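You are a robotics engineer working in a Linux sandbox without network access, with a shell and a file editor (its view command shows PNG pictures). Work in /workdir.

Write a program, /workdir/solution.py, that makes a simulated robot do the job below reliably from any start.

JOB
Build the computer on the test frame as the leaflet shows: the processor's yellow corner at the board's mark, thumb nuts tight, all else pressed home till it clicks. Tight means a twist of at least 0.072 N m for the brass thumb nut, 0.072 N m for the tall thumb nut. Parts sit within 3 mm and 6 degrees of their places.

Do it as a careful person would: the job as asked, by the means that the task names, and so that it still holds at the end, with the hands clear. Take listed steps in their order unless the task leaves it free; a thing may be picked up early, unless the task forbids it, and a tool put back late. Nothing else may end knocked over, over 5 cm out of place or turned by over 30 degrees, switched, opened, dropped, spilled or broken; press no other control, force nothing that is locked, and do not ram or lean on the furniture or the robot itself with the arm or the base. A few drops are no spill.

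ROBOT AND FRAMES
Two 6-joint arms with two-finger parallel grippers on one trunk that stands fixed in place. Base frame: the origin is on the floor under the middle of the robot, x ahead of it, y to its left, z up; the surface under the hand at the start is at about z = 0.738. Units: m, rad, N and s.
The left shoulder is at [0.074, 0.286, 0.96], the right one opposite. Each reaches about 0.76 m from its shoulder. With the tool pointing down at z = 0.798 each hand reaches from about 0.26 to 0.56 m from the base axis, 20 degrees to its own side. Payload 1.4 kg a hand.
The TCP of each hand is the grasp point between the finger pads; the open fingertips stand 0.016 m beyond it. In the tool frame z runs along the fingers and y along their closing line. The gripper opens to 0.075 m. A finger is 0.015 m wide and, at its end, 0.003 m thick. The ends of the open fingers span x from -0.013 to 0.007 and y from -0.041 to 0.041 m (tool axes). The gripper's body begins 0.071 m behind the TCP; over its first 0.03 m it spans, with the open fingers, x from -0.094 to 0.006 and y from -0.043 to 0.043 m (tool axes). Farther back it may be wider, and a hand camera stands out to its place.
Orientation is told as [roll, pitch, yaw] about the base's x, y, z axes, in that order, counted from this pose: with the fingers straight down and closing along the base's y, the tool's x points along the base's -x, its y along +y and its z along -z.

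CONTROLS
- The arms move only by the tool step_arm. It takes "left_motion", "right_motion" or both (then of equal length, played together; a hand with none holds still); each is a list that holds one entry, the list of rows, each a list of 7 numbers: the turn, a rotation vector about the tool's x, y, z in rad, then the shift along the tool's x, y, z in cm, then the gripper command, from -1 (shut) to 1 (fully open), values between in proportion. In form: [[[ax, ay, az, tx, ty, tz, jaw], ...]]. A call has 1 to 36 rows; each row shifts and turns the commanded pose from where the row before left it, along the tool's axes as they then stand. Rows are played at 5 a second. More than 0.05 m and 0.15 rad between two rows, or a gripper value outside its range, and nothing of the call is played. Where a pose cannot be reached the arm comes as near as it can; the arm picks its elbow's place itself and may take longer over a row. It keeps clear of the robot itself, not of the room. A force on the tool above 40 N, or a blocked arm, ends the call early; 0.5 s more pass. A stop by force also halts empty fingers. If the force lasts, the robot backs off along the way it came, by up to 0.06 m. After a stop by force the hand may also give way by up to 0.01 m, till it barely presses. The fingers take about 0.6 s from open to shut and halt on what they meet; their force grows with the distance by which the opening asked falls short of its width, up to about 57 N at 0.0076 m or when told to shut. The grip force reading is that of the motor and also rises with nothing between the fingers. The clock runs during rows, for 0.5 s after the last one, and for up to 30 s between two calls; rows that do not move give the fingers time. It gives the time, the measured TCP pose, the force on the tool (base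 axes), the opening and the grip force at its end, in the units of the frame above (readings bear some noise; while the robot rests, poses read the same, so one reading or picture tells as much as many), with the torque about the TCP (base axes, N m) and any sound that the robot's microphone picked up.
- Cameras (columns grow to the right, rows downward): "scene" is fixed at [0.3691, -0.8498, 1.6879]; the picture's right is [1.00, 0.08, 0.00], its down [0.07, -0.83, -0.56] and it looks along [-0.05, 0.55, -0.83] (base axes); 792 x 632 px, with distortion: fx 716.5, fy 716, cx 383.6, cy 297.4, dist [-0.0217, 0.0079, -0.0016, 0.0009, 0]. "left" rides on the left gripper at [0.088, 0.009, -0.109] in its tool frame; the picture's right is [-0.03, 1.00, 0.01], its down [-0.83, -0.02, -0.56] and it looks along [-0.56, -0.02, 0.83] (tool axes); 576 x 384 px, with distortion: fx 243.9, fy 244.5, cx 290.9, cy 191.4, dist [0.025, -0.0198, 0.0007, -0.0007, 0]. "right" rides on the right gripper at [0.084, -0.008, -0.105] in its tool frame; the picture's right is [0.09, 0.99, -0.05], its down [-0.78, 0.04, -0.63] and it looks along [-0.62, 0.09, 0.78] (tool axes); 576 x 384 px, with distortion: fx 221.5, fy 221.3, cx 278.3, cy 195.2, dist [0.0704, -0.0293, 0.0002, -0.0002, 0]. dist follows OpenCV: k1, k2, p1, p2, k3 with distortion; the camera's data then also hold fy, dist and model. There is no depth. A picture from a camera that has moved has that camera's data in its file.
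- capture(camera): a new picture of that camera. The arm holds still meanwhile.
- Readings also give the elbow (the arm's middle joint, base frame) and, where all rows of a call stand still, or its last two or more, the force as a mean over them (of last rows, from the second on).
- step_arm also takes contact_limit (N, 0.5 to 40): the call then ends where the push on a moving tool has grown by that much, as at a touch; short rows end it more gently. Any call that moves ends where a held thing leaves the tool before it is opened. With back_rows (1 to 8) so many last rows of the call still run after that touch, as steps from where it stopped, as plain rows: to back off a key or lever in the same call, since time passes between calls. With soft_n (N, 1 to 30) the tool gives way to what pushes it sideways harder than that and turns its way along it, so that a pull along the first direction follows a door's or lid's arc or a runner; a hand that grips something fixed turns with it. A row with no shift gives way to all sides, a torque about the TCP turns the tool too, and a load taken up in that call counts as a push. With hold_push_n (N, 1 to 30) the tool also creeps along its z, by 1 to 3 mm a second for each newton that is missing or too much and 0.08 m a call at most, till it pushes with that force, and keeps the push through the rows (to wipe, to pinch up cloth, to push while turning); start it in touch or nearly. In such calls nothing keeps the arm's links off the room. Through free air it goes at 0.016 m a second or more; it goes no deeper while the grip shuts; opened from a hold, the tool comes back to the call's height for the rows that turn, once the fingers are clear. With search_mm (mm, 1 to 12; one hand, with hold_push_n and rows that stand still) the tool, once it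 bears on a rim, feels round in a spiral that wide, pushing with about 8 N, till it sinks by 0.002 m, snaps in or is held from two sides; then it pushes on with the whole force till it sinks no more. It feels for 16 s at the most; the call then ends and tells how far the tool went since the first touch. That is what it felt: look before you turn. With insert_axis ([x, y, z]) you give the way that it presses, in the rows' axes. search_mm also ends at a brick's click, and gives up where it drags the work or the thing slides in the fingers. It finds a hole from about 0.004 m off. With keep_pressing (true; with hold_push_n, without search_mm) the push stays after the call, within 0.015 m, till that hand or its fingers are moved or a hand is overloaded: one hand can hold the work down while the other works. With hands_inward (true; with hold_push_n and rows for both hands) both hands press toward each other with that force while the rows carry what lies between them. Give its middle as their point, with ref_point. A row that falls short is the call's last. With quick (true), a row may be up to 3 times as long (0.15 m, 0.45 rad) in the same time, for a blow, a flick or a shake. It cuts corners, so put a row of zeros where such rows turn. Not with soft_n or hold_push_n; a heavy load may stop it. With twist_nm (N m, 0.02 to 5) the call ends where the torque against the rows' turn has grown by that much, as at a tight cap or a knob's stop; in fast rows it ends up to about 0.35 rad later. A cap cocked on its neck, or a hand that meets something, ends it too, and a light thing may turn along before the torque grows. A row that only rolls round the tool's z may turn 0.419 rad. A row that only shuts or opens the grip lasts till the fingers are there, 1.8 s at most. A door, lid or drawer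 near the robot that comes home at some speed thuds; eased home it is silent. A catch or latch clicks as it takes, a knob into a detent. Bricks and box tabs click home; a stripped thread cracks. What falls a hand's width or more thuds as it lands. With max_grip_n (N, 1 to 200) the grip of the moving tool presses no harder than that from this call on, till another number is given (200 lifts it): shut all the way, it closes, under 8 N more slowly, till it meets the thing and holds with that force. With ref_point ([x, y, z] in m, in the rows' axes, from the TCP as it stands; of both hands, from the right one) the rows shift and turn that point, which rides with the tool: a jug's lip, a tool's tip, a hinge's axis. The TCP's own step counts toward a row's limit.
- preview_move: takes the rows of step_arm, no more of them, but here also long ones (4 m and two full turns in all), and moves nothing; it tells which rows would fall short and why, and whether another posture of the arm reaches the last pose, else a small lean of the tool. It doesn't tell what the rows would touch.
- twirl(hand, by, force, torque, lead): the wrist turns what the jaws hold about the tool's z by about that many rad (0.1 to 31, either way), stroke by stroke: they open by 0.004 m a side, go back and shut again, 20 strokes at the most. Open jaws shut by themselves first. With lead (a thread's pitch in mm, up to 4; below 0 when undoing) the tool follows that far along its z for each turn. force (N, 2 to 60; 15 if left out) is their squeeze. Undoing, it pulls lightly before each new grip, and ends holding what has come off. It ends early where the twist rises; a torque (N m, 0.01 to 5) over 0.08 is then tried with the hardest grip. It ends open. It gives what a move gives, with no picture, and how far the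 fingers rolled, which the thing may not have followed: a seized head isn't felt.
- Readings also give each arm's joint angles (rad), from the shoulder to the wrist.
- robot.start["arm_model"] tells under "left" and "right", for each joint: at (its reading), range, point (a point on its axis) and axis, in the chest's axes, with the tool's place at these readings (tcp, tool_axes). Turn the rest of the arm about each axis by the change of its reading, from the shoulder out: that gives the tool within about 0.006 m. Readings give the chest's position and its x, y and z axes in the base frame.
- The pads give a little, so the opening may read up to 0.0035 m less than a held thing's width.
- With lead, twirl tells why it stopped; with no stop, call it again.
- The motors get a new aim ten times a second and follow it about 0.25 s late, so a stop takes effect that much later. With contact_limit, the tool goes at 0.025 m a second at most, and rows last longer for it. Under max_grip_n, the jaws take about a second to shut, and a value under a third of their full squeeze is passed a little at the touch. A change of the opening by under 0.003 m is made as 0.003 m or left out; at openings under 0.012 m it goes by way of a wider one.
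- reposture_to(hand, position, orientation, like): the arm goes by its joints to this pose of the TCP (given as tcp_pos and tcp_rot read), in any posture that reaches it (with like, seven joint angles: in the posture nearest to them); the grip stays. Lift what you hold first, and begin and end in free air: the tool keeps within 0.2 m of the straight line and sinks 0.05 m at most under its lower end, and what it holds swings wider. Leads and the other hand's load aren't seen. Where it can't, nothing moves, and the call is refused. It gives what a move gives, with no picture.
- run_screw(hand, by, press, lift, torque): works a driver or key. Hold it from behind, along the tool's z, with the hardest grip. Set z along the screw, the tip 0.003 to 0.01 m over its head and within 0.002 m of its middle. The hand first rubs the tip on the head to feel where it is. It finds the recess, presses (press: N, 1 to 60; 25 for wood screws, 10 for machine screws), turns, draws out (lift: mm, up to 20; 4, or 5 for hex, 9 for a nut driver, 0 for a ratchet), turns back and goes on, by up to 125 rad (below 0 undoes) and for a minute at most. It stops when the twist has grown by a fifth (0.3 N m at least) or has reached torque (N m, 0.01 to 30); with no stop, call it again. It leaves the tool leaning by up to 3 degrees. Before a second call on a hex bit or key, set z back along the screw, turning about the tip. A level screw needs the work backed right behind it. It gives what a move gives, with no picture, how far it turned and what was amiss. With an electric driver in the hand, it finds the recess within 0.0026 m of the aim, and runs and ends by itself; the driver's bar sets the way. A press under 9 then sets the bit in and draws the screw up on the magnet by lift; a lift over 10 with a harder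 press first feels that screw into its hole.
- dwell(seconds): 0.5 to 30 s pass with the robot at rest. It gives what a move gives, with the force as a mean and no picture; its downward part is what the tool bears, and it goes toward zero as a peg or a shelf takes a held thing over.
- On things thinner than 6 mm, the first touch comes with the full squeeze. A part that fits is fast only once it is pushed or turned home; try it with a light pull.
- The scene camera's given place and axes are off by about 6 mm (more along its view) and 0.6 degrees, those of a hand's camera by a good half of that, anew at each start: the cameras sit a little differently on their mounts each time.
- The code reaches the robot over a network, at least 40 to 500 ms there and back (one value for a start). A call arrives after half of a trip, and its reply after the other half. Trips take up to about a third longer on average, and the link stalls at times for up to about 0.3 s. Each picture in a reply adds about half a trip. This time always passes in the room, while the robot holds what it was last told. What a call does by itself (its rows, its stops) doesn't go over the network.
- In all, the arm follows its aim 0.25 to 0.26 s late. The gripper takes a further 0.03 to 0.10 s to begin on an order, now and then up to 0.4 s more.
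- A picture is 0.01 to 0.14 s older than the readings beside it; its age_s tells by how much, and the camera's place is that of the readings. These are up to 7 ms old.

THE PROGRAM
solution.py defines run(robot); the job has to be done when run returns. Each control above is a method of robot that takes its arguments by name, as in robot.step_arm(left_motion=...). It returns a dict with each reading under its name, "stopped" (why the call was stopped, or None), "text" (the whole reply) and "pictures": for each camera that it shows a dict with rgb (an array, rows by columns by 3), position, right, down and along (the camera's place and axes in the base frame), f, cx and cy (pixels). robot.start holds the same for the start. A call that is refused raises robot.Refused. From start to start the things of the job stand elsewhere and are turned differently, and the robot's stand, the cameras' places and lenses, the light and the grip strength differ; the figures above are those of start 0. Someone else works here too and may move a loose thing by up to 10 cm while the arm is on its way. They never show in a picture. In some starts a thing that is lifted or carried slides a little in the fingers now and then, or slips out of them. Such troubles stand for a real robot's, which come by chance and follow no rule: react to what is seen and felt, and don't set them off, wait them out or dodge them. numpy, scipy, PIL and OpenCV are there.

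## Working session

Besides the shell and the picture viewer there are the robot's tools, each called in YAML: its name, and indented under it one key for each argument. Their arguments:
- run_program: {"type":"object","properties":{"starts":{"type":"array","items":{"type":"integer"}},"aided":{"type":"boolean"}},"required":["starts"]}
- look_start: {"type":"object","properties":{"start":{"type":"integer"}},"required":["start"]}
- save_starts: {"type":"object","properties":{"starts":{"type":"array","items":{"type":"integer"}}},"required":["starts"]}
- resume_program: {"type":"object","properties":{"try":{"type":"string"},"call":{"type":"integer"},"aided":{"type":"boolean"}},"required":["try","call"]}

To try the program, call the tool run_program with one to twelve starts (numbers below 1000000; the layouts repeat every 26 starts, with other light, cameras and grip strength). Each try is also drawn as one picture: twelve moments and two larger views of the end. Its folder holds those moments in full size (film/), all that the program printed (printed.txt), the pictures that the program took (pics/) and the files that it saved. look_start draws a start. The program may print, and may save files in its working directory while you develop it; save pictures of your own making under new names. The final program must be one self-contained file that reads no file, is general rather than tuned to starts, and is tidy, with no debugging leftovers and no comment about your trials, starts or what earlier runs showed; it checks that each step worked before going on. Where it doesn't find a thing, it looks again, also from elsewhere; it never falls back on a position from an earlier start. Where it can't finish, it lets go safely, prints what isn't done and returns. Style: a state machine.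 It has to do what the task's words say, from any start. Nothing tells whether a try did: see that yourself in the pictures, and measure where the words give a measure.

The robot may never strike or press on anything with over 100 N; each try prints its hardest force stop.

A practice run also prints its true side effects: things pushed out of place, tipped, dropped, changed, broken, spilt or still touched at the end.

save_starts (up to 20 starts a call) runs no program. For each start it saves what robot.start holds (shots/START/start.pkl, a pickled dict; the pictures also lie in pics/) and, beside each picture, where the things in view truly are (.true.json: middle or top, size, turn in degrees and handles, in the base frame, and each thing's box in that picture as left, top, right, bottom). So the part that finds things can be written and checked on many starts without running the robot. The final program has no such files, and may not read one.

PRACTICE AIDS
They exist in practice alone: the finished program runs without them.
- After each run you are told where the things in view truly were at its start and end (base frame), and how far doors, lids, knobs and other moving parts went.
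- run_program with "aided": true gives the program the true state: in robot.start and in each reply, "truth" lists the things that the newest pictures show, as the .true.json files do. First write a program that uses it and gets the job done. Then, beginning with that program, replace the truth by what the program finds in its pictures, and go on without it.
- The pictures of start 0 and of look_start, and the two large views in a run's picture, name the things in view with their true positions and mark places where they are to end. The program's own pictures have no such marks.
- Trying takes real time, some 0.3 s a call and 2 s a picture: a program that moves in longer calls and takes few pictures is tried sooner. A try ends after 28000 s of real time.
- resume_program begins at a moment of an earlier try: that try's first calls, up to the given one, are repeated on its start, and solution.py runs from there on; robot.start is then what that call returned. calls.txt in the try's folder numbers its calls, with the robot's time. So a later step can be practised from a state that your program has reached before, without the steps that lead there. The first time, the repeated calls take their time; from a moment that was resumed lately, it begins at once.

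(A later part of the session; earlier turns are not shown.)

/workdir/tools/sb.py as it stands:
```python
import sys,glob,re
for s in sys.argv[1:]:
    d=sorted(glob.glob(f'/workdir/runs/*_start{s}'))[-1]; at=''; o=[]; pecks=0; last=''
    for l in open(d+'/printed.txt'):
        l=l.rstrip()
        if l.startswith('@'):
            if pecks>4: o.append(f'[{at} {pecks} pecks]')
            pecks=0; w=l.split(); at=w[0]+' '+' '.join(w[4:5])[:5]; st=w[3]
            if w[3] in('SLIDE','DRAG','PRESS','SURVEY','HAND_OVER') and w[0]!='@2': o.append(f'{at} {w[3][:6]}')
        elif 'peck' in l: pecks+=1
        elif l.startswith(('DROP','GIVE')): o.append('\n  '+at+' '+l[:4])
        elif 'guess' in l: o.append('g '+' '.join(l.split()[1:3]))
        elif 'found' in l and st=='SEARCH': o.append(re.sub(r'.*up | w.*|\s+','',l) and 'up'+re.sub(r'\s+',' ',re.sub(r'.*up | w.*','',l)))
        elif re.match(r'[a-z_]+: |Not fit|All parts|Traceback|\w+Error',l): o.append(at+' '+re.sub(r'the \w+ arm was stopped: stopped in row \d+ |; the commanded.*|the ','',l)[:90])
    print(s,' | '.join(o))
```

```bash
cd /workdir && ls runs | tail -15 && python tools/sb.py 539 529 545 522 542 538 540 527 524 534 532 533 | cut -c1-220
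```

```text
070_start498
070_start501
071_start487
072_start522
072_start524
072_start527
072_start529
072_start532
072_start533
072_start534
072_start538
072_start539
072_start540
072_start542
072_start545
539 @592 mainb SLIDE | @592 mainb slide: (left hand): held thing left tool | @630 mainb SLIDE | @690 brass tighten: (right hand): held thing left tool | @899 proce PRESS | @1420 fan PRESS | @1577 memor HAND_O | @1603 mem
529 [@284 brass 8 pecks] | @448 mainb SLIDE | @624 mainb SLIDE | @654 mainb SLIDE | @965 proce insert: (right hand): held thing left tool | g 1.75 1.75 | up[ 0. -0. 1.] | @981 proce take: (right hand): held thing left to
545 @561 mainb SLIDE | @822 proce PRESS | @1263 cooli DRAG | [@1367 fan 11 pecks] | @1419 fan PRESS | @1482 memor HAND_O | @1503 memor HAND_O | @1635 netwo DRAG | @1682 netwo HAND_O | @1730 netwo check: network card does
522 @70 mainb DRAG | [@279 brass 7 pecks] | @629 mainb SLIDE | [@901 proce 6 pecks] | @933 proce PRESS | @1439 fan PRESS | @1563 memor HAND_O | @1582 memor HAND_O | @1685 netwo HAND_O | @1720 mainb SLIDE | @1753 mainb Al
542 @434 brass tighten: (left hand): held thing left tool | @588 mainb SLIDE | @665 brass tighten: (left hand): held thing left tool | @853 proce PRESS | @1431 fan PRESS | @1468 boot set_down: boot stick did not stay whe
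538 [@257 brass 6 pecks] | [@418 brass 8 pecks] | [@582 brass 20 pecks] | @657 brass tighten: (left hand): held thing left tool | [@859 proce 5 pecks] | @891 proce PRESS | @915 stora DRAG | @1299 cooli DRAG | @1416 fan P
540 [@148 brass 7 pecks] | @387 brass tighten: (right hand): held thing left tool | @690 mainb SLIDE | @1036 proce take: jaws stopped at 0.0 mm on processor | g 1.79 1.78 | up[ 0. -0. 1.] | @1073 proce take: jaws stopped
527 @99 brass take: brass thumb nut is not where it was | g 1.13 1.13 | up[ 1. 0. -0.] | @628 brass insert: brass thumb nut does not go into its seat | [@628 brass 28 pecks] | @783 brass insert: brass thumb nut does not 
524 @456 mainb SLIDE | @695 mainb SLIDE | @720 mainb SLIDE | @971 proce insert: (left hand): held thing left tool | g 1.45 1.39 | up[-0. -0. 1.] | @1022 proce PRESS | @1098 heat take: (right hand): held thing left tool |
534 [@287 brass 10 pecks] | @656 mainb SLIDE | @993 proce PRESS | @1081 tall take: jaws stopped at 0.0 mm on tall thumb nut | g 1.23 1.22 | up[1. 0. 0.] | @1115 tall take: jaws stopped at 0.0 mm on tall thumb nut | g 1.0
532 @385 brass take: brass thumb nut is not where it was | g 1.18 1.18 | up[ 1. -0. -0.] | [@416 brass 5 pecks] | @445 brass tighten: (left hand): held thing left tool | @630 mainb SLIDE | @717 brass tighten: (right hand
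533 @288 brass check: brass thumb nut does not sit on its seat | g 0.60 0.59 | up[ 1. -0. 0.] | [@464 brass 7 pecks] | @500 brass tighten: (left hand): held thing left tool | [@710 brass 8 pecks] | @913 proce take: (left
```

```bash
cd /workdir && for s in 539 529 545 522 542 538 540 527 524 534 532 533; do echo "== $s"; tail -n 3 runs/072_start$s/printed.txt | cut -c1-250; grep -i "twist" runs/072_start$s/printed.txt | cut -c1-120 | tail -n 8; done; wc -l src/*
```

```text
== 539



   twist 7.2 0.248
   twist 7.2 0.189
   twist 7.7 0.234
   twist 7.8 0.245
   twist 7.6 0.324
   twist 7.0 0.224
== 529



   twist 7.2 0.309
   twist 7.4 0.328
   twist 7.4 0.319
   twist 7.5 0.173
   twist 7.7 0.156
   twist 7.8 0.157
== 545



   twist 7.2 0.262
   twist 7.2 0.273
   twist 7.8 0.157
   twist 7.0 0.164
   twist 7.2 0.258
   twist 7.6 0.246
== 522



   twist 7.2 0.326
   twist 7.2 0.263
   twist 7.4 0.207
   twist 7.0 0.143
   twist 7.4 0.177
   twist 7.4 0.150
== 542



   twist 7.2 0.140
   twist 7.2 0.226
   twist 6.4 0.270
   twist 6.0 0.275
   twist 7.6 0.139
   twist 7.6 0.209
== 538



   twist 7.2 0.135
   twist 7.2 0.146
   twist 7.2 0.195
   twist 7.5 0.208
   twist 7.2 0.188
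   twist 7.2 0.260
== 540



   twist 7.2 0.109
   twist 7.8 0.243
   twist 5.8 0.210
   twist 7.4 0.303
   twist 7.5 0.243
   twist 7.2 0.136
   twist 7.0 0.240
== 527



   twist 7.2 0.253
   twist 7.2 0.192
   twist 7.6 0.175
   twist 7.6 0.277
   twist 7.2 0.137
   twist 7.8 0.263
== 524



   twist 7.7 0.300
   twist 7.8 0.282
   twist 7.8 0.134
   twist 7.0 0.053
   twist 7.6 0.280
   twist 7.6 0.176
   twist 7.7 0.139
== 534



   twist 7.4 0.185
   twist 7.6 0.132
   twist 7.2 0.026
   twist 8.0 0.225
   twist 7.2 0.042
   twist 7.8 0.149
   twist 7.1 0.066
   twist 7.9 0.223
== 532



   twist 7.2 0.259
   twist 7.4 0.312
   twist 6.8 0.118
   twist 7.5 0.201
   twist 7.0 0.111
   twist 6.9 0.224
== 533



   twist 7.2 0.219
   twist 7.2 0.245
   twist 6.9 0.231
   twist 7.8 0.266
   twist 7.6 0.323
   twist 7.4 0.158
   107 src/a_geometry.py
   141 src/b_solids.py
   242 src/c_parts.py
   358 src/d_vision.py
     9 src/doc.txt
    67 src/e_kinematics.py
   118 src/f_estimate.py
   279 src/g_arm.py
   219 src/h_world.py
   179 src/i_motion.py
   330 src/j_transfer.py
   301 src/k_finding.py
   680 src/l_handling.py
   375 src/m_machine.py
  3405 total
```

```bash
cd /workdir && python tools/sb.py 539 529 545 522 542 538 540 527 524 534 532 533; for s in 539 529 545 522 542 538 540 527 524 534 532 533; do echo "== $s"; grep -E "All parts|Not done|not done" runs/072_start$s/printed.txt | cut -c1-250;  done
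```

```text
539 @592 mainb SLIDE | @592 mainb slide: (left hand): held thing left tool | @630 mainb SLIDE | @690 brass tighten: (right hand): held thing left tool | @899 proce PRESS | @1420 fan PRESS | @1577 memor HAND_O | @1603 memor HAND_O | @1708 netwo HAND_O | @1745 mainb SLIDE | @1774 mainb SLIDE | @1793 mainb All parts are fitted.
529 [@284 brass 8 pecks] | @448 mainb SLIDE | @624 mainb SLIDE | @654 mainb SLIDE | @965 proce insert: (right hand): held thing left tool | g 1.75 1.75 | up[ 0. -0. 1.] | @981 proce take: (right hand): held thing left tool | g 1.93 1.92 | up[-0. -0. 1.] | @1063 proce PRESS | @1325 mainb SLIDE | [@1625 fan 5 pecks] | @1667 fan check: fan guard does not sit on its seat | g 1.01 1.01 | up[ 0. -0. 1.] | @1838 memor HAND_O | @1947 netwo HAND_O | @1991 netwo All parts are fitted.
545 @561 mainb SLIDE | @822 proce PRESS | @1263 cooli DRAG | [@1367 fan 11 pecks] | @1419 fan PRESS | @1482 memor HAND_O | @1503 memor HAND_O | @1635 netwo DRAG | @1682 netwo HAND_O | @1730 netwo check: network card does not sit on its seat | g 0.39 0.34 | g 0.80 0.80 | up[-0.3 0. 1. ] | @1791 netwo check: network card does not sit on its seat | g 1.63 1.61 | up[-1. 0.1 0. ] | @1845 netwo HAND_O | @1887 netwo PRESS | @1887 netwo press: jaws stopped at 0.0 mm on network card | @1903 netwo PRESS | @1903 netwo press: jaws stopped at 0.0 mm on network card | @1917 netwo check: network card does not click | @1918 netwo take: jaws stopped at 0.0 mm on network card | g 1.44 1.43 | up[ 1. 0.1 -0. ]
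522 @70 mainb DRAG | [@279 brass 7 pecks] | @629 mainb SLIDE | [@901 proce 6 pecks] | @933 proce PRESS | @1439 fan PRESS | @1563 memor HAND_O | @1582 memor HAND_O | @1685 netwo HAND_O | @1720 mainb SLIDE | @1753 mainb All parts are fitted.
542 @434 brass tighten: (left hand): held thing left tool | @588 mainb SLIDE | @665 brass tighten: (left hand): held thing left tool | @853 proce PRESS | @1431 fan PRESS | @1468 boot set_down: boot stick did not stay where it was set down | g 1.34 1.32 | up[-0. -1. -0.] | @1497 slott SLIDE | @1585 memor HAND_O | @1642 boot HAND_O | @1695 netwo HAND_O | @1733 slott SLIDE | @1760 slott All parts are fitted.
538 [@257 brass 6 pecks] | [@418 brass 8 pecks] | [@582 brass 20 pecks] | @657 brass tighten: (left hand): held thing left tool | [@859 proce 5 pecks] | @891 proce PRESS | @915 stora DRAG | @1299 cooli DRAG | @1416 fan PRESS | @1461 slott SLIDE | [@1546 memor 5 pecks] | @1614 boot insert: (left hand): force on tool passed its limit at 40 N (readings are from after stop) | [@1614 boot 6 pecks] | @1677 netwo HAND_O | @1713 slott SLIDE | @1732 slott All parts are fitted.
540 [@148 brass 7 pecks] | @387 brass tighten: (right hand): held thing left tool | @690 mainb SLIDE | @1036 proce take: jaws stopped at 0.0 mm on processor | g 1.79 1.78 | up[ 0. -0. 1.] | @1073 proce take: jaws stopped at 0.0 mm on processor | g 1.92 1.91 | up[ 0. -0. 1.] | @1109 proce take: jaws stopped at 0.0 mm on processor | g 1.91 1.91 | up[ 0. -0. 1.] | @1145 proce take: processor does not sit in fingers as it should | g 1.83 1.83 | up[-0. 0. 1.] | @1187 proce take: (left hand): held thing left tool | g 1.85 1.85 | up[0. 0. 1.] | @1224 proce take: (left hand): held thing left tool | g 1.90 1.89 | up[-0. -0. 1.] | @1260 proce take: (left hand): held thing left tool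 | g 1.92 1.92 | up[-0. -0. 1.] | @1336 proce PRESS | @1833 fan PRESS | @1868 boot set_down: boot stick did not stay where it was set down | g 1.08 1.05 | up[ 0. -1. -0.] | @1896 slott SLIDE | @1934 memor HAND_O | @1955 memor HAND_O | @1978 memor HAND_O | @2000 memor HAND_O | @2021 memor HAND_O | @2092 memor HAND_O | @2116 memor HAND_O | @2141 memor HAND_O | @2242 netwo DRAG | @2303 netwo HAND_O | @2345 slott SLIDE | @2362 slott All parts are fitted.
527 @99 brass take: brass thumb nut is not where it was | g 1.13 1.13 | up[ 1. 0. -0.] | @628 brass insert: brass thumb nut does not go into its seat | [@628 brass 28 pecks] | @783 brass insert: brass thumb nut does not go into its seat | [@783 brass 28 pecks] | @911 brass insert: brass thumb nut does not go into its seat | [@911 brass 28 pecks] | [@1075 brass 18 pecks] | [@1357 proce 9 pecks] | @1396 proce PRESS | [@1726 tall 7 pecks] | @1940 cooli DRAG | @2037 fan PRESS | @2080 slott SLIDE | @2115 memor HAND_O | @2190 memor HAND_O | @2283 mainb SLIDE | @2308 mainb SLIDE | @2327 mainb SLIDE | @2343 mainb SLIDE | @2375 netwo HAND_O | [@2392 netwo 5 pecks] | @2446 slott SLIDE | @2479 slott All parts are fitted.
524 @456 mainb SLIDE | @695 mainb SLIDE | @720 mainb SLIDE | @971 proce insert: (left hand): held thing left tool | g 1.45 1.39 | up[-0. -0. 1.] | @1022 proce PRESS | @1098 heat take: (right hand): held thing left tool | g 0.87 0.86 | up[-0. -0. 1.] | @1138 heat insert: (right hand): held thing left tool | g 0.79 0.76 | up[0. 0. 1.] | [@1207 tall 10 pecks] | @1426 tall tighten: (left hand): held thing left tool | @1661 fan PRESS | @1693 boot set_down: boot stick did not stay where it was set down | g 1.71 1.71 | up[ 0. -1. 0.] | @1763 memor PRESS | @1778 slott SLIDE | @1818 memor HAND_O | @1837 memor HAND_O | @1910 boot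 take: boot stick is not where it was | g 1.68 1.67 | up[-0. -1. -0.] | @1949 boot take: boot stick is not where it was | g 1.74 1.73 | up[-0. -1. -0.] | @1988 boot take: boot stick is not where it was | g 1.69 1.69 | up[-0. -1. -0.] | @2030 boot take: boot stick is not where it was | g 1.64 1.63 | up[-0. -1. -0.] | @2060 boot set_down: boot stick did not stay where it was set down | g 1.63 1.63 | up[-0. -1. -0.] | @2112 boot take: boot stick is not where it was | g 1.70 1.68 | up[-0. -1. -0.]
534 [@287 brass 10 pecks] | @656 mainb SLIDE | @993 proce PRESS | @1081 tall take: jaws stopped at 0.0 mm on tall thumb nut | g 1.23 1.22 | up[1. 0. 0.] | @1115 tall take: jaws stopped at 0.0 mm on tall thumb nut | g 1.09 1.07 | up[1. 0. 0.1] | [@1199 tall 5 pecks] | @1605 fan PRESS | @1676 memor HAND_O | @1697 memor HAND_O | @1721 memor HAND_O | @1764 slott SLIDE | @1916 netwo HAND_O | @1958 mainb SLIDE | @1980 mainb All parts are fitted.
532 @385 brass take: brass thumb nut is not where it was | g 1.18 1.18 | up[ 1. -0. -0.] | [@416 brass 5 pecks] | @445 brass tighten: (left hand): held thing left tool | @630 mainb SLIDE | @717 brass tighten: (right hand): held thing left tool | @933 proce PRESS | @1240 tall tighten: (left hand): held thing left tool | @1492 fan PRESS | @1535 slott SLIDE | @1566 memor HAND_O | @1591 memor HAND_O | @1659 memor HAND_O | @1683 memor HAND_O | @1780 netwo take: (right hand): held thing left tool | g 1.46 1.45 | up[ 1. 0.1 -0. ] | @1815 netwo HAND_O | @1854 slott SLIDE | @1881 slott All parts are fitted.
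533 @288 brass check: brass thumb nut does not sit on its seat | g 0.60 0.59 | up[ 1. -0. 0.] | [@464 brass 7 pecks] | @500 brass tighten: (left hand): held thing left tool | [@710 brass 8 pecks] | @913 proce take: (left hand): held thing left tool | g 1.35 1.35 | up[0. 0. 1.] | @970 proce PRESS | @1485 fan PRESS | @1532 boot set_down: boot stick did not stay where it was set down | g 0.92 0.92 | up[ 0. -1. 0.] | @1584 memor HAND_O | @1630 memor check: memory module does not sit on its seat | g 0.79 0.58 | up[0.1 0.1 1. ] | @1689 slott SLIDE | @1724 memor HAND_O | @1761 memor PRESS | @1802 boot HAND_O | @1872 netwo HAND_O | @1911 netwo All parts are fitted.
== 539
All parts are fitted.
== 529
All parts are fitted.
== 545
== 522
All parts are fitted.
== 542
All parts are fitted.
== 538
All parts are fitted.
== 540
All parts are fitted.
== 527
All parts are fitted.
== 524
== 534
All parts are fitted.
== 532
All parts are fitted.
== 533
All parts are fitted.
```

```bash
cd /workdir && cat src/m_machine.py
```

```text
# ---------------------------------------------------------------------------------------------
# The job, as a state machine
# ---------------------------------------------------------------------------------------------

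# The leaflet's steps: the part, what it goes on, and where (mm at full size).
STEPS = [(BOARD, FRAME, (0, 0, 25.2)),
         *[(BRASS_NUT, FRAME, (x, y, 26.8)) for x, y in STUDS],
         (PROCESSOR, BOARD, (-5, 12, 4.5)),
         (STORAGE, BOARD, (68.5, 16, 1.8)),
         (SINK, BOARD, (-5, 12, 8.9)),
         *[(TALL_NUT, BOARD, (x, y, 15.4)) for x, y in POSTS],
         (FAN, SINK, (0, 0, 30.3)),
         (GUARD, FAN, (0, 0, 9.6)),
         (MEMORY, BOARD, (0, -36, 2.6)),
         (MEMORY, BOARD, (0, -60, 2.6)),
         (STICK, BOARD, (0, -78, 2.5)),
         (CARD, BOARD, (-73, 2, 1.8))]

# Hand poses for the first look round: bearing outward from the shoulder, distance, lean, side tilt and roll.
SURVEY = [(80, 0.24, -10, 0, 20), (55, 0.24, -10, 0, 0), (38, 0.40, 8, 0, -20), (20, 0.28, -8, 0, -100), (15, 0.32, -8, -12, -30),
          (15, 0.25, 12, 0, 0), (10, 0.40, 12, 10, 20), (15, 0.41, 12, 0, 100), (-20, 0.28, -8, 0, 100), (-20, 0.25, -10, 12, 25),
          (-15, 0.32, 12, 0, -100), (-15, 0.41, 0, 0, -100), (-15, 0.40, 10, -10, -20), (-42, 0.40, 8, 0, 15), (-45, 0.33, -5, 0, 0)]
PATIENCE = 20  # setbacks in one step, after which the job is given up


def look_over_table(world, swerve):
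    """Pictures of the whole table. swerve (degrees) varies the places from which they are taken."""
    views = []
    for arm in world.arms:
        park(world, world.other(arm))
        arm.jaws, outward = 0.06, np.sign(SHOULDER[arm.hand][1])
        for bearing, distance, lean, side, roll in SURVEY:
            T = (shift(SHOULDER[arm.hand]) @ turn(2, outward * (bearing + swerve / 3) * DEG) @ shift((distance, 0, -0.01))
                 @ turn(1, -lean * DEG) @ turn(0, side * DEG) @ turn(2, np.clip(roll + swerve, -100, 100) * DEG) @ DOWN)
            if Clutter.around(world, arm).gap(T, load_balls(world, arm)) > 0.02:
                travel(world, arm, T)
                views.append(world.look(arm))
    return views


class State(enum.Enum):
    SURVEY = "survey"
    CHOOSE = "choose"
    FIND = "find"
    SEARCH = "search"
    PLAN = "plan"
    SLIDE = "slide"
    DRAG = "drag"
    TAKE = "take"
    SET_DOWN = "set_down"
    HAND_OVER = "hand_over"
    INSERT = "insert"
    CHECK = "check"
    PRESS = "press"
    TIGHTEN = "tighten"
    RECOVER = "recover"
    TIDY = "tidy"
    FINISH = "finish"
    DONE = "done"


class Builder:
    """Each state is a method that does its work and returns the next state."""

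    def __init__(self, robot):
        self.world, self.mishaps = World(robot, KIT), (Setback, robot.Refused, ValueError)
        self.seats = [Seat(self.world, *step) for step in STEPS]
        self.tray, self.stick = self.world.of_kind(TRAY, STICK)
        self.seat, self.thing, self.leg, self.arm, self.surveys = self.seats[0], None, None, None, 0

    def step(self, state):
        if self.seat.setbacks > PATIENCE:
            state = State.FINISH
        try:
            return getattr(self, state.value)()
        except Moved as change:
            print(f"{state.value}: {change}")
            self.seat.setbacks += 0.3
            return State.CHOOSE if state is State.SLIDE or self.seat.part else State.PLAN
        except self.mishaps as setback:
            print(f"{state.value}: {setback}")
            self.seat.setbacks += 1
            if state in (State.SLIDE, State.TAKE, State.HAND_OVER, State.INSERT):
                self.thing.failures[self.leg.arm.hand, self.leg.grasp] += 1
            if state is State.INSERT and clicked(self.arm):
                self.seat.part = self.thing
            return State.RECOVER

    def survey(self):
        """Look over the whole table for all that is missing."""
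        world, again = self.world, self.surveys > 0
        views = look_over_table(world, 35 * np.sin(2 * self.surveys))
        self.surveys += 1
        for view in views:
            world.see_fingers(view)
        discover(world, views, world.of_kind(FRAME, BOARD, GUARD, CARD, FAN, STORAGE, SINK), again)
        discover(world, views, [self.tray], near=None if again else whereabouts(world, views, MEMORY))
        world.chart = Chart(world, views)
        close = look_round(world, self.tray.middle, 0.19, 3) if self.tray.found and not again else []
        for kind in (MEMORY, STICK):
            discover(world, close or views, world.of_kind(kind), again)
        for kinds in ([PROCESSOR], NUTS):
            discover(world, views, world.of_kind(*kinds), again)
        world.chart = Chart(world, views + close)
        if not self.thing or self.thing.found and self.thing.kind in (FRAME, BOARD, TRAY):
            return State.CHOOSE
        self.thing.lose()
        best_guess(world, views, self.thing)
        return State.SEARCH

    def choose(self):
        """Take up the next step, with the handiest part that is free for it. The stick stands so loosely on the
        slotted stand that it is set aside before anything else is pulled out of the stand."""
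        def unhandiness(thing):
            if not thing.found:
                return 10 + (thing.hint is None) - 20 * (thing.kind is MEMORY and thing.hint is not None)
            distance = norm(thing.middle - seat.T[:3, 3] * (thing.kind in NUTS))
            return -30 if isinstance(thing.parent, Arm) else distance + min(0.1 * sum(thing.failures.values()), 1)

        if self.seats[-1].done:
            return State.TIDY
        if self.seat.done:
            first, *later = [seat for seat in self.seats if not seat.done]
            alike = [seat for seat in later if seat.kind is first.kind and seat.kind in NUTS and seat.base.found]
            self.seat = min([first, *alike], key=lambda seat: remoteness(seat.T)) if alike else first
        seat = self.seat
        if not seat.base.found:
            self.thing = seat.marks()[0]
            return State.FIND
        if seat.part:
            self.thing = seat.part
            return State.CHECK
        free = [thing for thing in self.world.of_kind(seat.kind) if all(other.part is not thing for other in self.seats)]
        for thing in free if seat.kind in (MEMORY, STICK) and self.tray.found and not seat.setbacks else ():
            thing.hint = self.tray.T if thing.hint is None else thing.hint
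        self.thing = min(free, key=unhandiness)
        if self.thing.parent is self.stick.parent is self.tray or isinstance(self.stick.parent, Arm):
            self.thing = self.stick
        if self.thing.parent is self.world.table and seat.kind in NUTS:
            self.thing.lose()
        return State.PLAN if self.thing.found else State.FIND

    def find(self):
        """Look closely round the place where a part was last seen, for all that is missing there."""
        world, thing, views = self.world, self.thing, []
        for distance in (0.16, 0.23) if thing.hint is not None else ():
            place = thing.last_place()
            views += look_round(world, place, distance + thing.shape.radius, 2, views)
            lost = [one for one in world.things if not one.parent and one.hint is not None and norm(one.hint[:2, 3] - place[:2]) < 0.12]
            for kind in dict.fromkeys(one.kind for one in lost):
                discover(world, views, [one for one in lost if one.kind is kind], strayed=True)
            if thing.found:
                return State.PLAN if thing.kind in NUTS else State.CHOOSE
        return State.SEARCH

    def search(self):
        """Look for a part that may have fallen in any way: round where it was last seen, then round where it seems to be."""
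        world, thing, views = self.world, self.thing, []
        for distance, count, enough in ((0.2, 4, 0.5), (0.14, 3, 0.1)):
            if thing.hint is None:
                break
            views += look_round(world, thing.last_place(), distance + thing.shape.radius, count)
            weight, group = best_guess(world, views, thing)
            trace('guess', *['%.2f' % (f * w) for f, w, _ in sorted(thing.guesses, key=lambda g: -g[0] * g[1])[:6]], thing.last_place()[:2] * 1e3)  #DBG
            if weight > enough:
                establish(world, [one.view for one in group], {thing: group})
            if thing.found:
                return State.PLAN if thing.kind in NUTS else State.CHOOSE
        self.seat.setbacks, thing.hint = self.seat.setbacks + 2.5, None
        return State.SURVEY

    def plan(self):
        """Choose hands and grasps for the part, or else bring the part, what carries it or its seat within reach."""
        world, thing, tray, work = self.world, self.thing, self.tray, self.seat.marks()[0]
        seat = next(seat for seat in [self.seat, *self.seats] if seat.kind is thing.kind)
        for one in [work, *thing.chain()] if not isinstance(thing.parent, Arm) else ():
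            make_sure_of(world, one)
        level_roll(thing)
        seat.way = UPRIGHT
        if thing.kind in NUTS and thing.parent is world.table and seat.bears(thing):
            seat.part, seat.wound, seat.tight = thing, 0.0, False
            return State.TIGHTEN
        shunned = [(tray.middle + 0.08 * inward(arm, tray.T), 0.15) for arm in world.arms if seat is not self.seat and tray.found]
        route = Route(world, thing, seat.T, shunned)
        self.leg = route.first_leg()
        if isinstance(thing.parent, Arm):
            if self.leg:
                return self.onward()
            discard(world, thing)
            raise Setback(f"no way leads on with the {thing.kind.name} as it sat in the fingers")
        awkward = not self.leg or thing.kind is MEMORY and route.taking.min() > 2.2
        if awkward and thing.parent is tray and self.can_slide(tray, [(rider, rider.T) for rider in tray.riders()], 4):
            return State.SLIDE
        if thing.kind in NUTS and remoteness(seat.T) > 0.585 and self.can_slide(work, [(thing, seat.T)]):
            return State.SLIDE
        remote = route.taking.min() > (4.5 + 2 * thing.kind.weight if self.leg else 2.5) and remoteness(thing.T) > 0.56
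        if (remote or np.isinf(route.taking.min())) and thing.parent is world.table and not (thing.kind.perch and self.leg):
            self.leg = dragging(world, thing) or self.leg
        if self.leg:
            return State.TAKE if self.leg.grasp else State.DRAG
        if route.taking.min() < np.inf and any(self.can_slide(work, [(thing, seat.T)], leeway) for leeway in (0.75, 4)):
            return State.SLIDE
        self.seat.setbacks += 3
        raise Setback(f"no way brings the {thing.kind.name} to its seat")

    def can_slide(self, carrier, *aims):
        """Make it the next move to slide a thing, if that helps and can be done."""
        leg = sliding(self.world, carrier, *aims)
        if leg:
            self.thing, self.leg = carrier, leg
        return bool(leg)

    def onward(self):
        if self.leg.station is not None:
            return State.SET_DOWN
        return State.HAND_OVER if self.leg.taker else State.INSERT

    def slide(self):
        slide(self.world, self.thing, self.leg)
        self.seat.setbacks += 0.5
        return State.CHOOSE

    def drag(self):
        drag(self.world, self.thing, self.leg)
        self.seat.setbacks += 0.5
        return State.FIND

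    def take(self):
        take(self.world, self.thing, self.leg)
        return self.onward()

    def set_down(self):
        set_down(self.world, self.thing, self.leg.station)
        self.seat.setbacks += 0.5
        return State.PLAN if self.thing.kind is self.seat.kind else State.CHOOSE

    def hand_over(self):
        hand_over(self.world, self.thing, self.leg)
        self.seat.setbacks += 0.5
        return State.PLAN

    def insert(self):
        world, thing, seat = self.world, self.thing, self.seat
        self.arm, seat.way, seat.presses, seat.wound, seat.tight = self.leg.arm, self.leg.way, 0, 0.0, False
        for arm in world.arms:
            arm.heard = ""
        insert(world, thing, seat)
        seat.part = thing
        let_go(world, thing, seat.base)
        return State.CHECK

    def check(self):
        """A part is home when it has clicked or, if it has no catch, is seen to lie flush. A nut is home on two of
        three signs: it bears the twist, it lies flush, it has been given far more turns than its thread has."""
        def within(height):
            return sits(self.world, self.thing, seat, self.arm, height)

        seat, kind = self.seat, self.seat.kind
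        flush, entered, overwound = 1.1 * MM + 0.15 * kind.mouth, 0.6 * kind.mouth, seat.wound > MOST_TURNS
        if kind.clicks and any(map(clicked, self.world.arms)):
            return self.complete()
        if kind in (PROCESSOR, STORAGE, FAN) and not seat.presses:
            return State.PRESS
        if kind.clicks:
            if within(entered + 1.5 * MM):
                return State.PRESS if seat.presses < 3 - kind.handed else self.start_over()
        elif kind in NUTS:
            if seat.tight and overwound or (seat.tight or overwound) and within(flush):
                return self.complete()
            if seat.tight or not overwound and within(entered):
                return State.TIGHTEN
        elif within(flush):
            return self.complete()
        elif kind is PROCESSOR and seat.presses < 3 and within(kind.mouth + 1.5 * MM):
            return State.PRESS
        seat.part = None
        raise Setback(f"the {kind.name} does not sit on its seat")

    def start_over(self):
        """A part that will not be pressed home is taken out again. The guard's two faces are hard to tell apart,
        so after a fall it may well be the wrong way up."""
        print(f"check: the {self.thing.kind.name} does not click")
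        if self.thing.kind is GUARD and self.thing.hint is not None:
            self.thing.relabel(self.world.sized((0, 0, 17)).T @ OVERTURNED)
            self.thing.doubt(1)
        self.seat.part, self.seat.setbacks = None, self.seat.setbacks + 1
        return State.PLAN

    def complete(self):
        """From now on the part moves with what it sits on; but the frame is located by the board, which hides it."""
        thing, seat = self.thing, self.seat
        tilt = 0.6 if thing.kind in (BOARD, SINK) else 0.25
        thing.attach(seat.base, seat.placed(), spread((0.05, 0.05, 0.4), (tilt, tilt, 0.3)), seated=True)
        if thing.kind is BOARD:
            thing.attach(self.world.table)
            seat.base.attach(thing, seated=True)
            thing.home = thing.T if seat.base.home is None else seat.base.home @ inverse(seat.base.pose.T)
        seat.done = True
        return State.CHOOSE

    def press(self):
        thing, seat = self.thing, self.seat
        if not thing.kind.handed:
            thing.attach(seat.base, seat.placed() @ shift(0.3 * thing.kind.mouth * UP), spread(2, (1, 1, 1.5)))
        seat.presses += 1
        self.arm = press_home(self.world, thing, seat)
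        return State.CHECK

    def tighten(self):
        world, thing, seat = self.world, self.thing, self.seat
        stroke = stroke_for(world, thing, seat)
        if not stroke and self.can_slide(seat.marks()[0], [(thing, seat.T)], 4):
            return State.SLIDE
        if not stroke:
            raise Setback(f"no hand can turn the {thing.kind.name}")
        trace('stroke', stroke[0].hand, stroke[1].lean / DEG, np.ptp(stroke[2]) / DEG)  #DBG
        self.arm = stroke[0]
        seat.tight = tighten(world, thing, seat, *stroke)
        return State.CHECK

    def recover(self):
        """Get the hands clear, and see what has become of the work and of the part."""
        world, thing, work = self.world, self.thing, self.seat.marks()[0]
        if thing and thing is self.seat.part and isinstance(thing.parent, Arm):
            let_go(world, thing, self.seat.base)
        withdraw_both(world)
        if not thing:
            return State.SURVEY
        well_held = isinstance(thing.parent, Arm) and holding(thing.parent, thing) and reassess(world, thing)
        if work.found and not shows(world, work, 0.26):
            work.lose()
        if isinstance(thing.parent, Arm):
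            if not (work.found and well_held):
                discard(world, thing)
        elif thing is not work and thing is not self.seat.part:
            if thing.kind in (TRAY, MEMORY, STICK) and self.tray.found and not shows(world, self.tray, 0.22):
                self.tray.lose()
            if thing.found and thing is not self.tray:
                thing.lose()
            if work.found and not thing.found:
                return State.SEARCH if self.tray.found else State.FIND
        return State.CHOOSE

    def tidy(self):
        """Slide back what has been moved from its place."""
        for thing in (self.tray, self.seat.marks()[0]):
            if thing.home is not None and not thing.found:
                self.thing = thing
                return State.FIND
            if thing.home is not None and self.can_slide(thing):
                return State.SLIDE
        return State.FINISH

    def finish(self):
        """Lay down whatever is held, take the hands away, and say what is left undone."""
        world = self.world
        for arm in world.arms:
            try:
                withdraw(world, arm)
                if world.held_by(arm):
                    discard(world, world.held_by(arm))
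                park(world, arm)
            except self.mishaps as setback:
                print(f"finish: {setback}")
        undone = [seat.kind.name for seat in self.seats if not seat.done]
        print("Not fitted: " + ", ".join(undone) if undone else "All parts are fitted.")
        return State.DONE


def run(robot):
    builder, state = Builder(robot), State.SURVEY
    while state is not State.DONE:
        state = builder.step(state)
```

```bash
cd /workdir && sed -n 1,345p src/l_handling.py
```

```text
# ---------------------------------------------------------------------------------------------
# Taking, passing on and setting down
# ---------------------------------------------------------------------------------------------

FINGERTIP = np.array([(-6.5, 0, END), (6.5, 0, END)]) * MM


class Moved(Setback):
    """A part lies otherwise than the plan assumed."""


def inspect(world, arm, *things):
    """Refine the poses of things from one new picture. Tells whether the last of them was seen."""
    view = world.look(arm)
    return [world.track(view, thing) for thing in things][-1]


def landmarks(world, point, but):
    """The larger things that lie near a point."""
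    near = [thing for thing in world.known([but]) if thing.parent is world.table and thing.kind is not CARRIER
            and thing.shape.radius > 0.025 and norm(thing.middle - point) < 0.16 + thing.shape.radius]
    return sorted(near, key=lambda thing: norm(thing.middle - point) - thing.shape.radius)[:3]


def observe(world, point, distance, earlier=(), steepness=0.85, thing=None):
    """Bring the camera of an empty hand to bear on a point, from another direction than the earlier ones."""
    def preference(directions):
        return 4 * abs(directions[:, 2] + steepness) + sum(2 * np.exp(-norm(directions - old) ** 2 / 0.15) for old in earlier)

    options = [(*vantage(world, arm, point, distance, preference, thing), arm) for arm in world.arms if not world.held_by(arm)]
    _, T, arm = min(options, key=lambda option: option[0])
    if T is None:
        raise Setback("no place to look from")
    with arm.venturing(T):
        go(world, arm, T)
    return arm


def witnesses(world, thing):
    """Bring the other hand's camera to bear on a held part, across the view of the hand that holds it, if it can be done."""
    def preference(directions):
        return 3 * abs(directions[:, 2] + 0.5) + 4 * (directions @ own_view) ** 2

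    point, other = thing.T[:3, 3], world.other(thing.parent)
    own_view = unit(point - thing.parent.camera().T[:3, 3])
    cost, T = vantage(world, other, point, 0.14 + 0.6 * thing.shape.radius, preference, thing)
    trace('witness', cost)  #DBG
    if cost > 7:
        return []
    try:
        travel(world, other, T)
    except Setback:
        withdraw(world, other)
        return []
    return [other]


def reassess(world, thing):
    """Find out anew, with both cameras, how a part sits in the fingers. Tells whether that worked."""
    helpers = witnesses(world, thing)
    thing.doubt(1 + 2 * len(helpers))
    seen = [inspect(world, eye, thing) for eye in [*helpers, thing.parent]]
    return seen[0] is not False and any(seen)


def look_round(world, point, distance, count, earlier=()):
    """Pictures of a place from several new directions."""
    views = []
    for _ in range(count):
        directions = [unit(point - view.arm.camera().T[:3, 3]) for view in [*earlier, *views]]
        views.append(world.look(observe(world, point, distance, directions)))
        for thing in landmarks(world, point, None):
            world.track(views[-1], thing)
    return views


def glances(world, thing, distance, count, steepness=0.65):
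    """Look at a thing from one direction after another. Yields whether it was seen."""
    directions = []
    for _ in range(count):
        arm = observe(world, thing.middle, distance, directions, steepness, thing)
        directions.append(unit(thing.middle - arm.camera().T[:3, 3]))
        yield inspect(world, arm, *thing.chain())


def shows(world, thing, distance):
    """Whether a thing is seen where it is believed to be."""
    return any(glances(world, thing, distance, 3, 0.85))


def make_sure_of(world, thing):
    """Look at a thing until it is clear that it is there, and which way round it lies."""
    looks = glances(world, thing, 0.12 + thing.shape.radius, 3)
    seen = [next(looks) for _ in range(3) if thing.certainty < 100 or thing.denied]
    if False in seen and True not in seen:
        raise Setback(f"the {thing.kind.name} is not where it was thought to be")


def level_roll(thing):
    """Give a round part that lies on its side axes of which one is level."""
    x, y, z = thing.T[2, :3]
    if len(thing.kind.turns) > 4 and abs(z) < 0.7 and not isinstance(thing.parent, Arm):
        thing.relabel(turn(2, np.arctan2(y, x)))


def holding(arm, thing):
    """Whether the jaws stand as they should on a part. If they miss a thin edge, they hold the narrower cover well enough."""
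    slack = 9 if thing.kind in (PROCESSOR, MEMORY) and thing.grasp.width > 0.03 else 4.5
    return -slack * MM < arm.opening - thing.grasp.width * thing.world.size < 2.5 * MM


def close_on(world, arm, thing, grasp):
    """Shut the jaws, which square and centre the part between them."""
    arm.relax()
    arm.grip(0, thing.kind.squeeze)
    thing.grasp = grasp
    if not holding(arm, thing):
        arm.grip(0, thing.kind.squeeze)
    if not holding(arm, thing):
        raise Setback(f"the jaws stopped at {arm.opening / MM:.1f} mm on the {thing.kind.name}")
    closing = arm.T[:3, 1]
    along = unit(np.cross(closing, UP if thing.parent is not world.other(arm) else arm.T[:3, 2]))
    jaws = pose(np.c_[along, closing, np.cross(along, closing)], apply(arm.T, grasp.bite[None])[0])
    thing.attach(arm, covariance=thing.play(jaws, (1.5, 0.7 + thing.wobble / 2, 3), (0.5, 2, 0.3)))
    thing.wobble = thing.kind.wobble
    arm.weight, arm.load_middle = thing.kind.weight, apply(thing.pose.T, thing.shape.middle[None])[0]
    square, thing.looks = thing.pose.placed() @ grasp.tool(world.size) @ shift(grasp.bite), 0
    world.belief.update(square.J[::2], -to_twist(square.T)[::2], np.diag(np.array([0.015, 0.015, 0.4 * MM]) ** -2))


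def advance(world, arm, thing, aim, retreat):
    """Bring the open jaws round a part, looking on the way. retreat(T, distance) gives the line of approach."""
    for distance in (0.02, 0):
        hand = aim()
        if arm.room(hand) < 0.012:
            raise Moved(f"the {thing.kind.name} is out of this grasp's reach")
        arm.line(retreat(hand, distance), 0.008)
        arm.settle(retreat(hand, distance), 1.2, 2.5, 3)
        inspect(world, arm, *thing.chain())
        if astray(hand, aim()) > 0.5:
            arm.line(retreat(hand, STAND_OFF), 0.008)
            raise Moved(f"the {thing.kind.name} lies otherwise than was thought")
    arm.settle(arm.unswung(aim(), aim()[:3, 3]), 1, 0.7, 4)


def check_hold(world, thing, *helpers):
    seen = [inspect(world, eye, thing) for eye in (thing.parent, *helpers)]
    if not holding(thing.parent, thing) or False in seen and True not in seen:
        raise Setback(f"the {thing.kind.name} does not sit in the fingers as it should")


def seize(world, thing, leg):
    """Take hold of a part where it lies. For a thin one the fingertips go right down to the table."""
    def aim():
        return raised(thing.T, -plunge) @ leg.turned @ leg.grasp.tool(world.size) @ leg.misfit

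    def roomy(opening):
        return beside.gap(np.array([planned, backed_off(planned, 0.02)]), hand_balls(arm, opening)).min() > 0.003

    plunge = min(0.7 + 0.5 * sum(thing.failures.values()), 1.5) * MM * (thing.kind is PROCESSOR)
    arm, planned, least = leg.arm, aim(), gape(world, leg.grasp, norm(to_twist(leg.misfit)[:3]))
    beside = Clutter(-np.inf, Clutter.around(world).groups, world.chart)
    arm.jaws = next(filter(roomy, np.minimum(least + np.array([0.008, 0.004]), FULL_OPENING)), least)
    go(world, arm, backed_off(planned, 0.045))
    if inspect(world, arm, *landmarks(world, thing.middle, thing), thing) is False:
        raise Setback(f"the {thing.kind.name} is not where it was")
    level_roll(thing)
    change = to_twist(inverse(planned) @ aim())
    if norm(change[:3]) > 0.12 or norm(change[3:]) > 0.008:
        raise Moved(f"the {thing.kind.name} lies otherwise than was thought")
    advance(world, arm, thing, aim, backed_off)
    if apply(aim(), FINGERTIP)[:, 2].min() < world.level + 0.5 * MM:
        bear_down(arm, aim(), aim()[:3, 3], 2)
    tool = leg.grasp.tool(world.size)
    thing.relabel(leg.turned @ tool @ leg.misfit @ inverse(tool))
    close_on(world, arm, thing, leg.grasp)
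    inspect(world, arm, thing)


def work_loose(world, thing, holder):
    """Rock a held part out of its slot, and see that its holder does not come up with it."""
    def slot_height():
        view, eye = world.look(arm), arm.camera().T
        fit = max((search(view, holder.shape, inverse(eye) @ T, holder.freedom() + spread(0.7, 1.5), world.bodies(view, [holder]))
                   for T in (holder.T, thing.T @ inverse(slot))), key=lambda fit: fit.quality)
        trace('loose', fit.quality * 100, (eye @ fit.pose @ slot - start)[2, 3] * 1e3, (thing.T - start)[2, 3] * 1e3)  #DBG
        return (eye @ fit.pose @ slot if fit.quality > 0.4 else start)[2, 3]

    def stays():
        return slot_height() - at_rest < 0.6 * (thing.T - start)[2, 3] - 0.5 * MM

    arm, start, steps = thing.parent, thing.T, np.arange(1, 25)
    slot = inverse(holder.T) @ start
    at_rest = slot_height()
    for swing in (3, 5, 7):
        rocking = shift(np.outer(steps, 0.5 * MM * UP)) @ start @ turn(0, swing * DEG * np.sin(steps * np.pi / 3))
        arm.follow(arm.nearest(rocking @ inverse(thing.pose.T)), free=False)
        if stays():
            arm.line(lifted(arm, arm.T, arm.T[2, 3] + 0.012), 0.004, free=False)
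            if stays():
                return
        arm.line(start @ inverse(thing.pose.T), 0.002, free=False)
    let_go(world, thing, holder)
    raise Setback(f"the {thing.kind.name} sticks in the {holder.kind.name}")


def take(world, thing, leg):
    """Pick a part up."""
    arm, holder = leg.arm, thing.parent
    seize(world, thing, leg)
    if holder in world.of_kind(TRAY):
        work_loose(world, thing, holder)
    arm.line(lifted(arm, arm.T, arm.T[2, 3] + (0.03 if holder is world.table else 0.02)), 0.006)
    check_hold(world, thing)
    trace('held', (apply(inverse(thing.pose.T), leg.grasp.bite[None])[0] - leg.grasp.point * world.size) @ thing.T[:3, :3].T * 1e3, 'c%.0f' % thing.certainty)  #DBG


def let_go(world, thing, support):
    """Open the jaws and draw the hand back."""
    arm = thing.parent
    arm.relax()
    thing.attach(support, covariance=thing.play(shift(thing.middle), *((1.5, 1) if support is world.table else (2.5, (1, 1, 3)))))
    if support is world.table and angle_from_up(thing.T[:3, 2]) < 0.2:
        lying = thing.pose.placed()
        world.belief.update(lying.J[:2], np.array([-lying.T[2, 1], lying.T[2, 0]]), np.eye(2) / (thing.kind.wobble * DEG) ** 2)
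    arm.grip(gape(world, thing.grasp))
    arm.follow([*straight(arm.T, backed_off(arm.T, 0.012), 0.005), backed_off(arm.T, 0.024), backed_off(arm.T)])


def slide(world, thing, leg):
    """Slide a thing along the table, with all that it carries."""
    arm, way = leg.arm, 0 * UP
    seize(world, thing, leg)
    arm.weight, thing.home = 0.0, thing.T if thing.home is None else thing.home
    try:
        for pull in np.arange(0, 5.1, 0.5):
            arm.haul(leg.station @ inverse(thing.pose.T), way * pull * thing.kind.weight - UP)
            rest = (leg.station - thing.T)[:3, 3] * (1, 1, 0)
            if norm(rest) < 0.005 or rest @ way < 0:
                break
            way = unit(rest)
    except Setback:
        thing.attach(world.table)
        raise
    let_go(world, thing, world.table)
    thing.doubt(1)
    if not inspect(world, arm, thing):
        raise Setback(f"the {thing.kind.name} did not slide as it should")


def drag(world, thing, leg):
    """Draw a part along the table with the shut fingertips."""
    arm, middle, move = leg.arm, thing.middle, (leg.station - thing.T)[:3, 3]
    arm.jaws = 0.001
    go(world, arm, raised(leg.touch, 0.025))
    if inspect(world, arm, *landmarks(world, middle, thing), thing) is False:
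        raise Setback(f"the {thing.kind.name} is not where it was")
    hand = arm.nearest(shift(thing.middle - middle) @ leg.touch)
    arm.line(raised(hand, 0.007), 0.006)
    arm.settle(raised(hand, 0.007), 2, 3, 3)
    arm.line(hand, 0.002, free=False)
    bear_down(arm, hand, apply(hand, END * MM * UP[None])[0], 4)
    trace('down', (arm.T - hand)[:3, 3] * 1e3, arm.reply[arm.hand + "_force"])  #DBG
    arm.haul(shift(move) @ raised(hand, (arm.T - hand)[2, 3]), (2 + thing.kind.weight) * (unit(move) - 2 * UP))
    trace('drawn', (arm.T - hand)[:3, 3] * 1e3, arm.reply[arm.hand + "_force"])  #DBG
    arm.relax()
    thing.lose()
    thing.hint = shift(0.7 * move) @ thing.hint
    arm.line(raised(arm.T, 0.03), 0.008)


def withdraw(world, arm):
    """After a mishap: note if a part has been dropped, and back off from all that is close."""
    thing = world.held_by(arm)
    arm.grip(arm.jaws, arm.squeeze)
    if thing and arm.opening < 0.5 * MM:
        thing.lose()
    if not world.held_by(arm) and not arm.jaws and arm.opening > 0.5 * MM:
        arm.grip(arm.opening + 0.01)
    clutter, balls = Clutter.around(world, arm), load_balls(world, arm)
    if clutter.gap(arm.T, balls) < 0.02:
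        ways = [] if world.held_by(arm) else [arm.T, backed_off(arm.T), arm.T @ shift((0, 0, -0.05))]
        ways += list(shift(0.04 * yaws(8)[:, :3, 0]) @ arm.T) if arm.T[2, 3] > world.level + 0.11 else []
        ways = np.array([*ways, lifted(arm, arm.T, arm.T[2, 3] + 0.035)])
        barred = (arm.room(ways) < 0) + sum(norm(arm.angles(ways) - q) < 0.03 for q in arm.balked)
        if not barred.all():
            way = ways[np.argmax(clutter.gap(ways, balls, 0.05) - barred)]
            with arm.venturing(way):
                arm.line(way, 0.008, free=False)
    if arm.stopped:
        arm.resync()


def withdraw_both(world):
    """An empty hand backs off first. One that cannot may be hemmed in by the other."""
    for arm in sorted(world.arms, key=lambda arm: bool(world.held_by(arm))):
        try:
            withdraw(world, arm)
        except (Setback, arm.robot.Refused):
            withdraw(world, world.other(arm))
            park(world, world.other(arm))
            withdraw(world, arm)


def discard(world, thing):
    """Lay a part on a free bit of table, as flat as may be, however it sits in the fingers."""
    arm, spots = thing.parent, free_spots(world, thing)
    hands = np.array([*turn(1, np.pi - np.array([0, 0.35, 0.7])), *thing.kind.rests @ inverse(thing.pose.T)])
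    hands = (yaws(12)[:, None] @ hands).reshape(-1, 4, 4)
    balls, middles = load_balls(world, arm), apply(hands @ thing.pose.T, thing.shape.middle[None])[:, 0]
    heights = middles[:, 2] - (apply(hands, balls[:, :3])[..., 2] - balls[:, 3]).min(1)
    hands = (shift(spots)[:, None] @ shift(np.outer(heights - 0.008, UP) - middles) @ hands).reshape(-1, 4, 4)
    costs = 300 * np.tile(heights, len(spots)) + norm(arm.angles(hands) - arm.q)
    usable = np.flatnonzero(np.minimum(arm.room(hands), arm.room(raised(hands, 0.04))) > 0.05)
    usable = usable[Clutter.around(world, but=[thing]).gap(raised(hands[usable], 0.01), balls) > 0.008]
    if not len(usable):
        raise Setback(f"no room to lay the {thing.kind.name} down")
    hand = hands[usable[costs[usable].argmin()]]
    go(world, arm, raised(hand, 0.04))
    arm.line(hand, 0.005, free=False)
    thing.lose()
    arm.grip(arm.opening + 0.015)
    arm.line(backed_off(hand, 0.05), 0.008)


def carry(world, thing, T):
    """Bring a held part to a pose."""
    arm, hand = thing.parent, T @ inverse(thing.pose.T)
    if arm.room(hand) < 0.008:
        raise Moved(f"the {thing.kind.name} cannot be brought there as it sits in the fingers")
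    go(world, arm, hand)


def set_down(world, thing, station):
    arm = thing.parent
    carry(world, thing, raised(station, 0.022))
    inspect(world, arm, *landmarks(world, thing.middle, thing), thing)
    hand = station @ inverse(thing.pose.T)
    arm.line(raised(hand, 0.005), 0.008)
    arm.settle(raised(hand, 0.005), 1.5, 3, 2)
    arm.line(raised(hand, -0.001), 0.002, free=False)
    push(thing, station, 2.5)
    let_go(world, thing, world.table)
```

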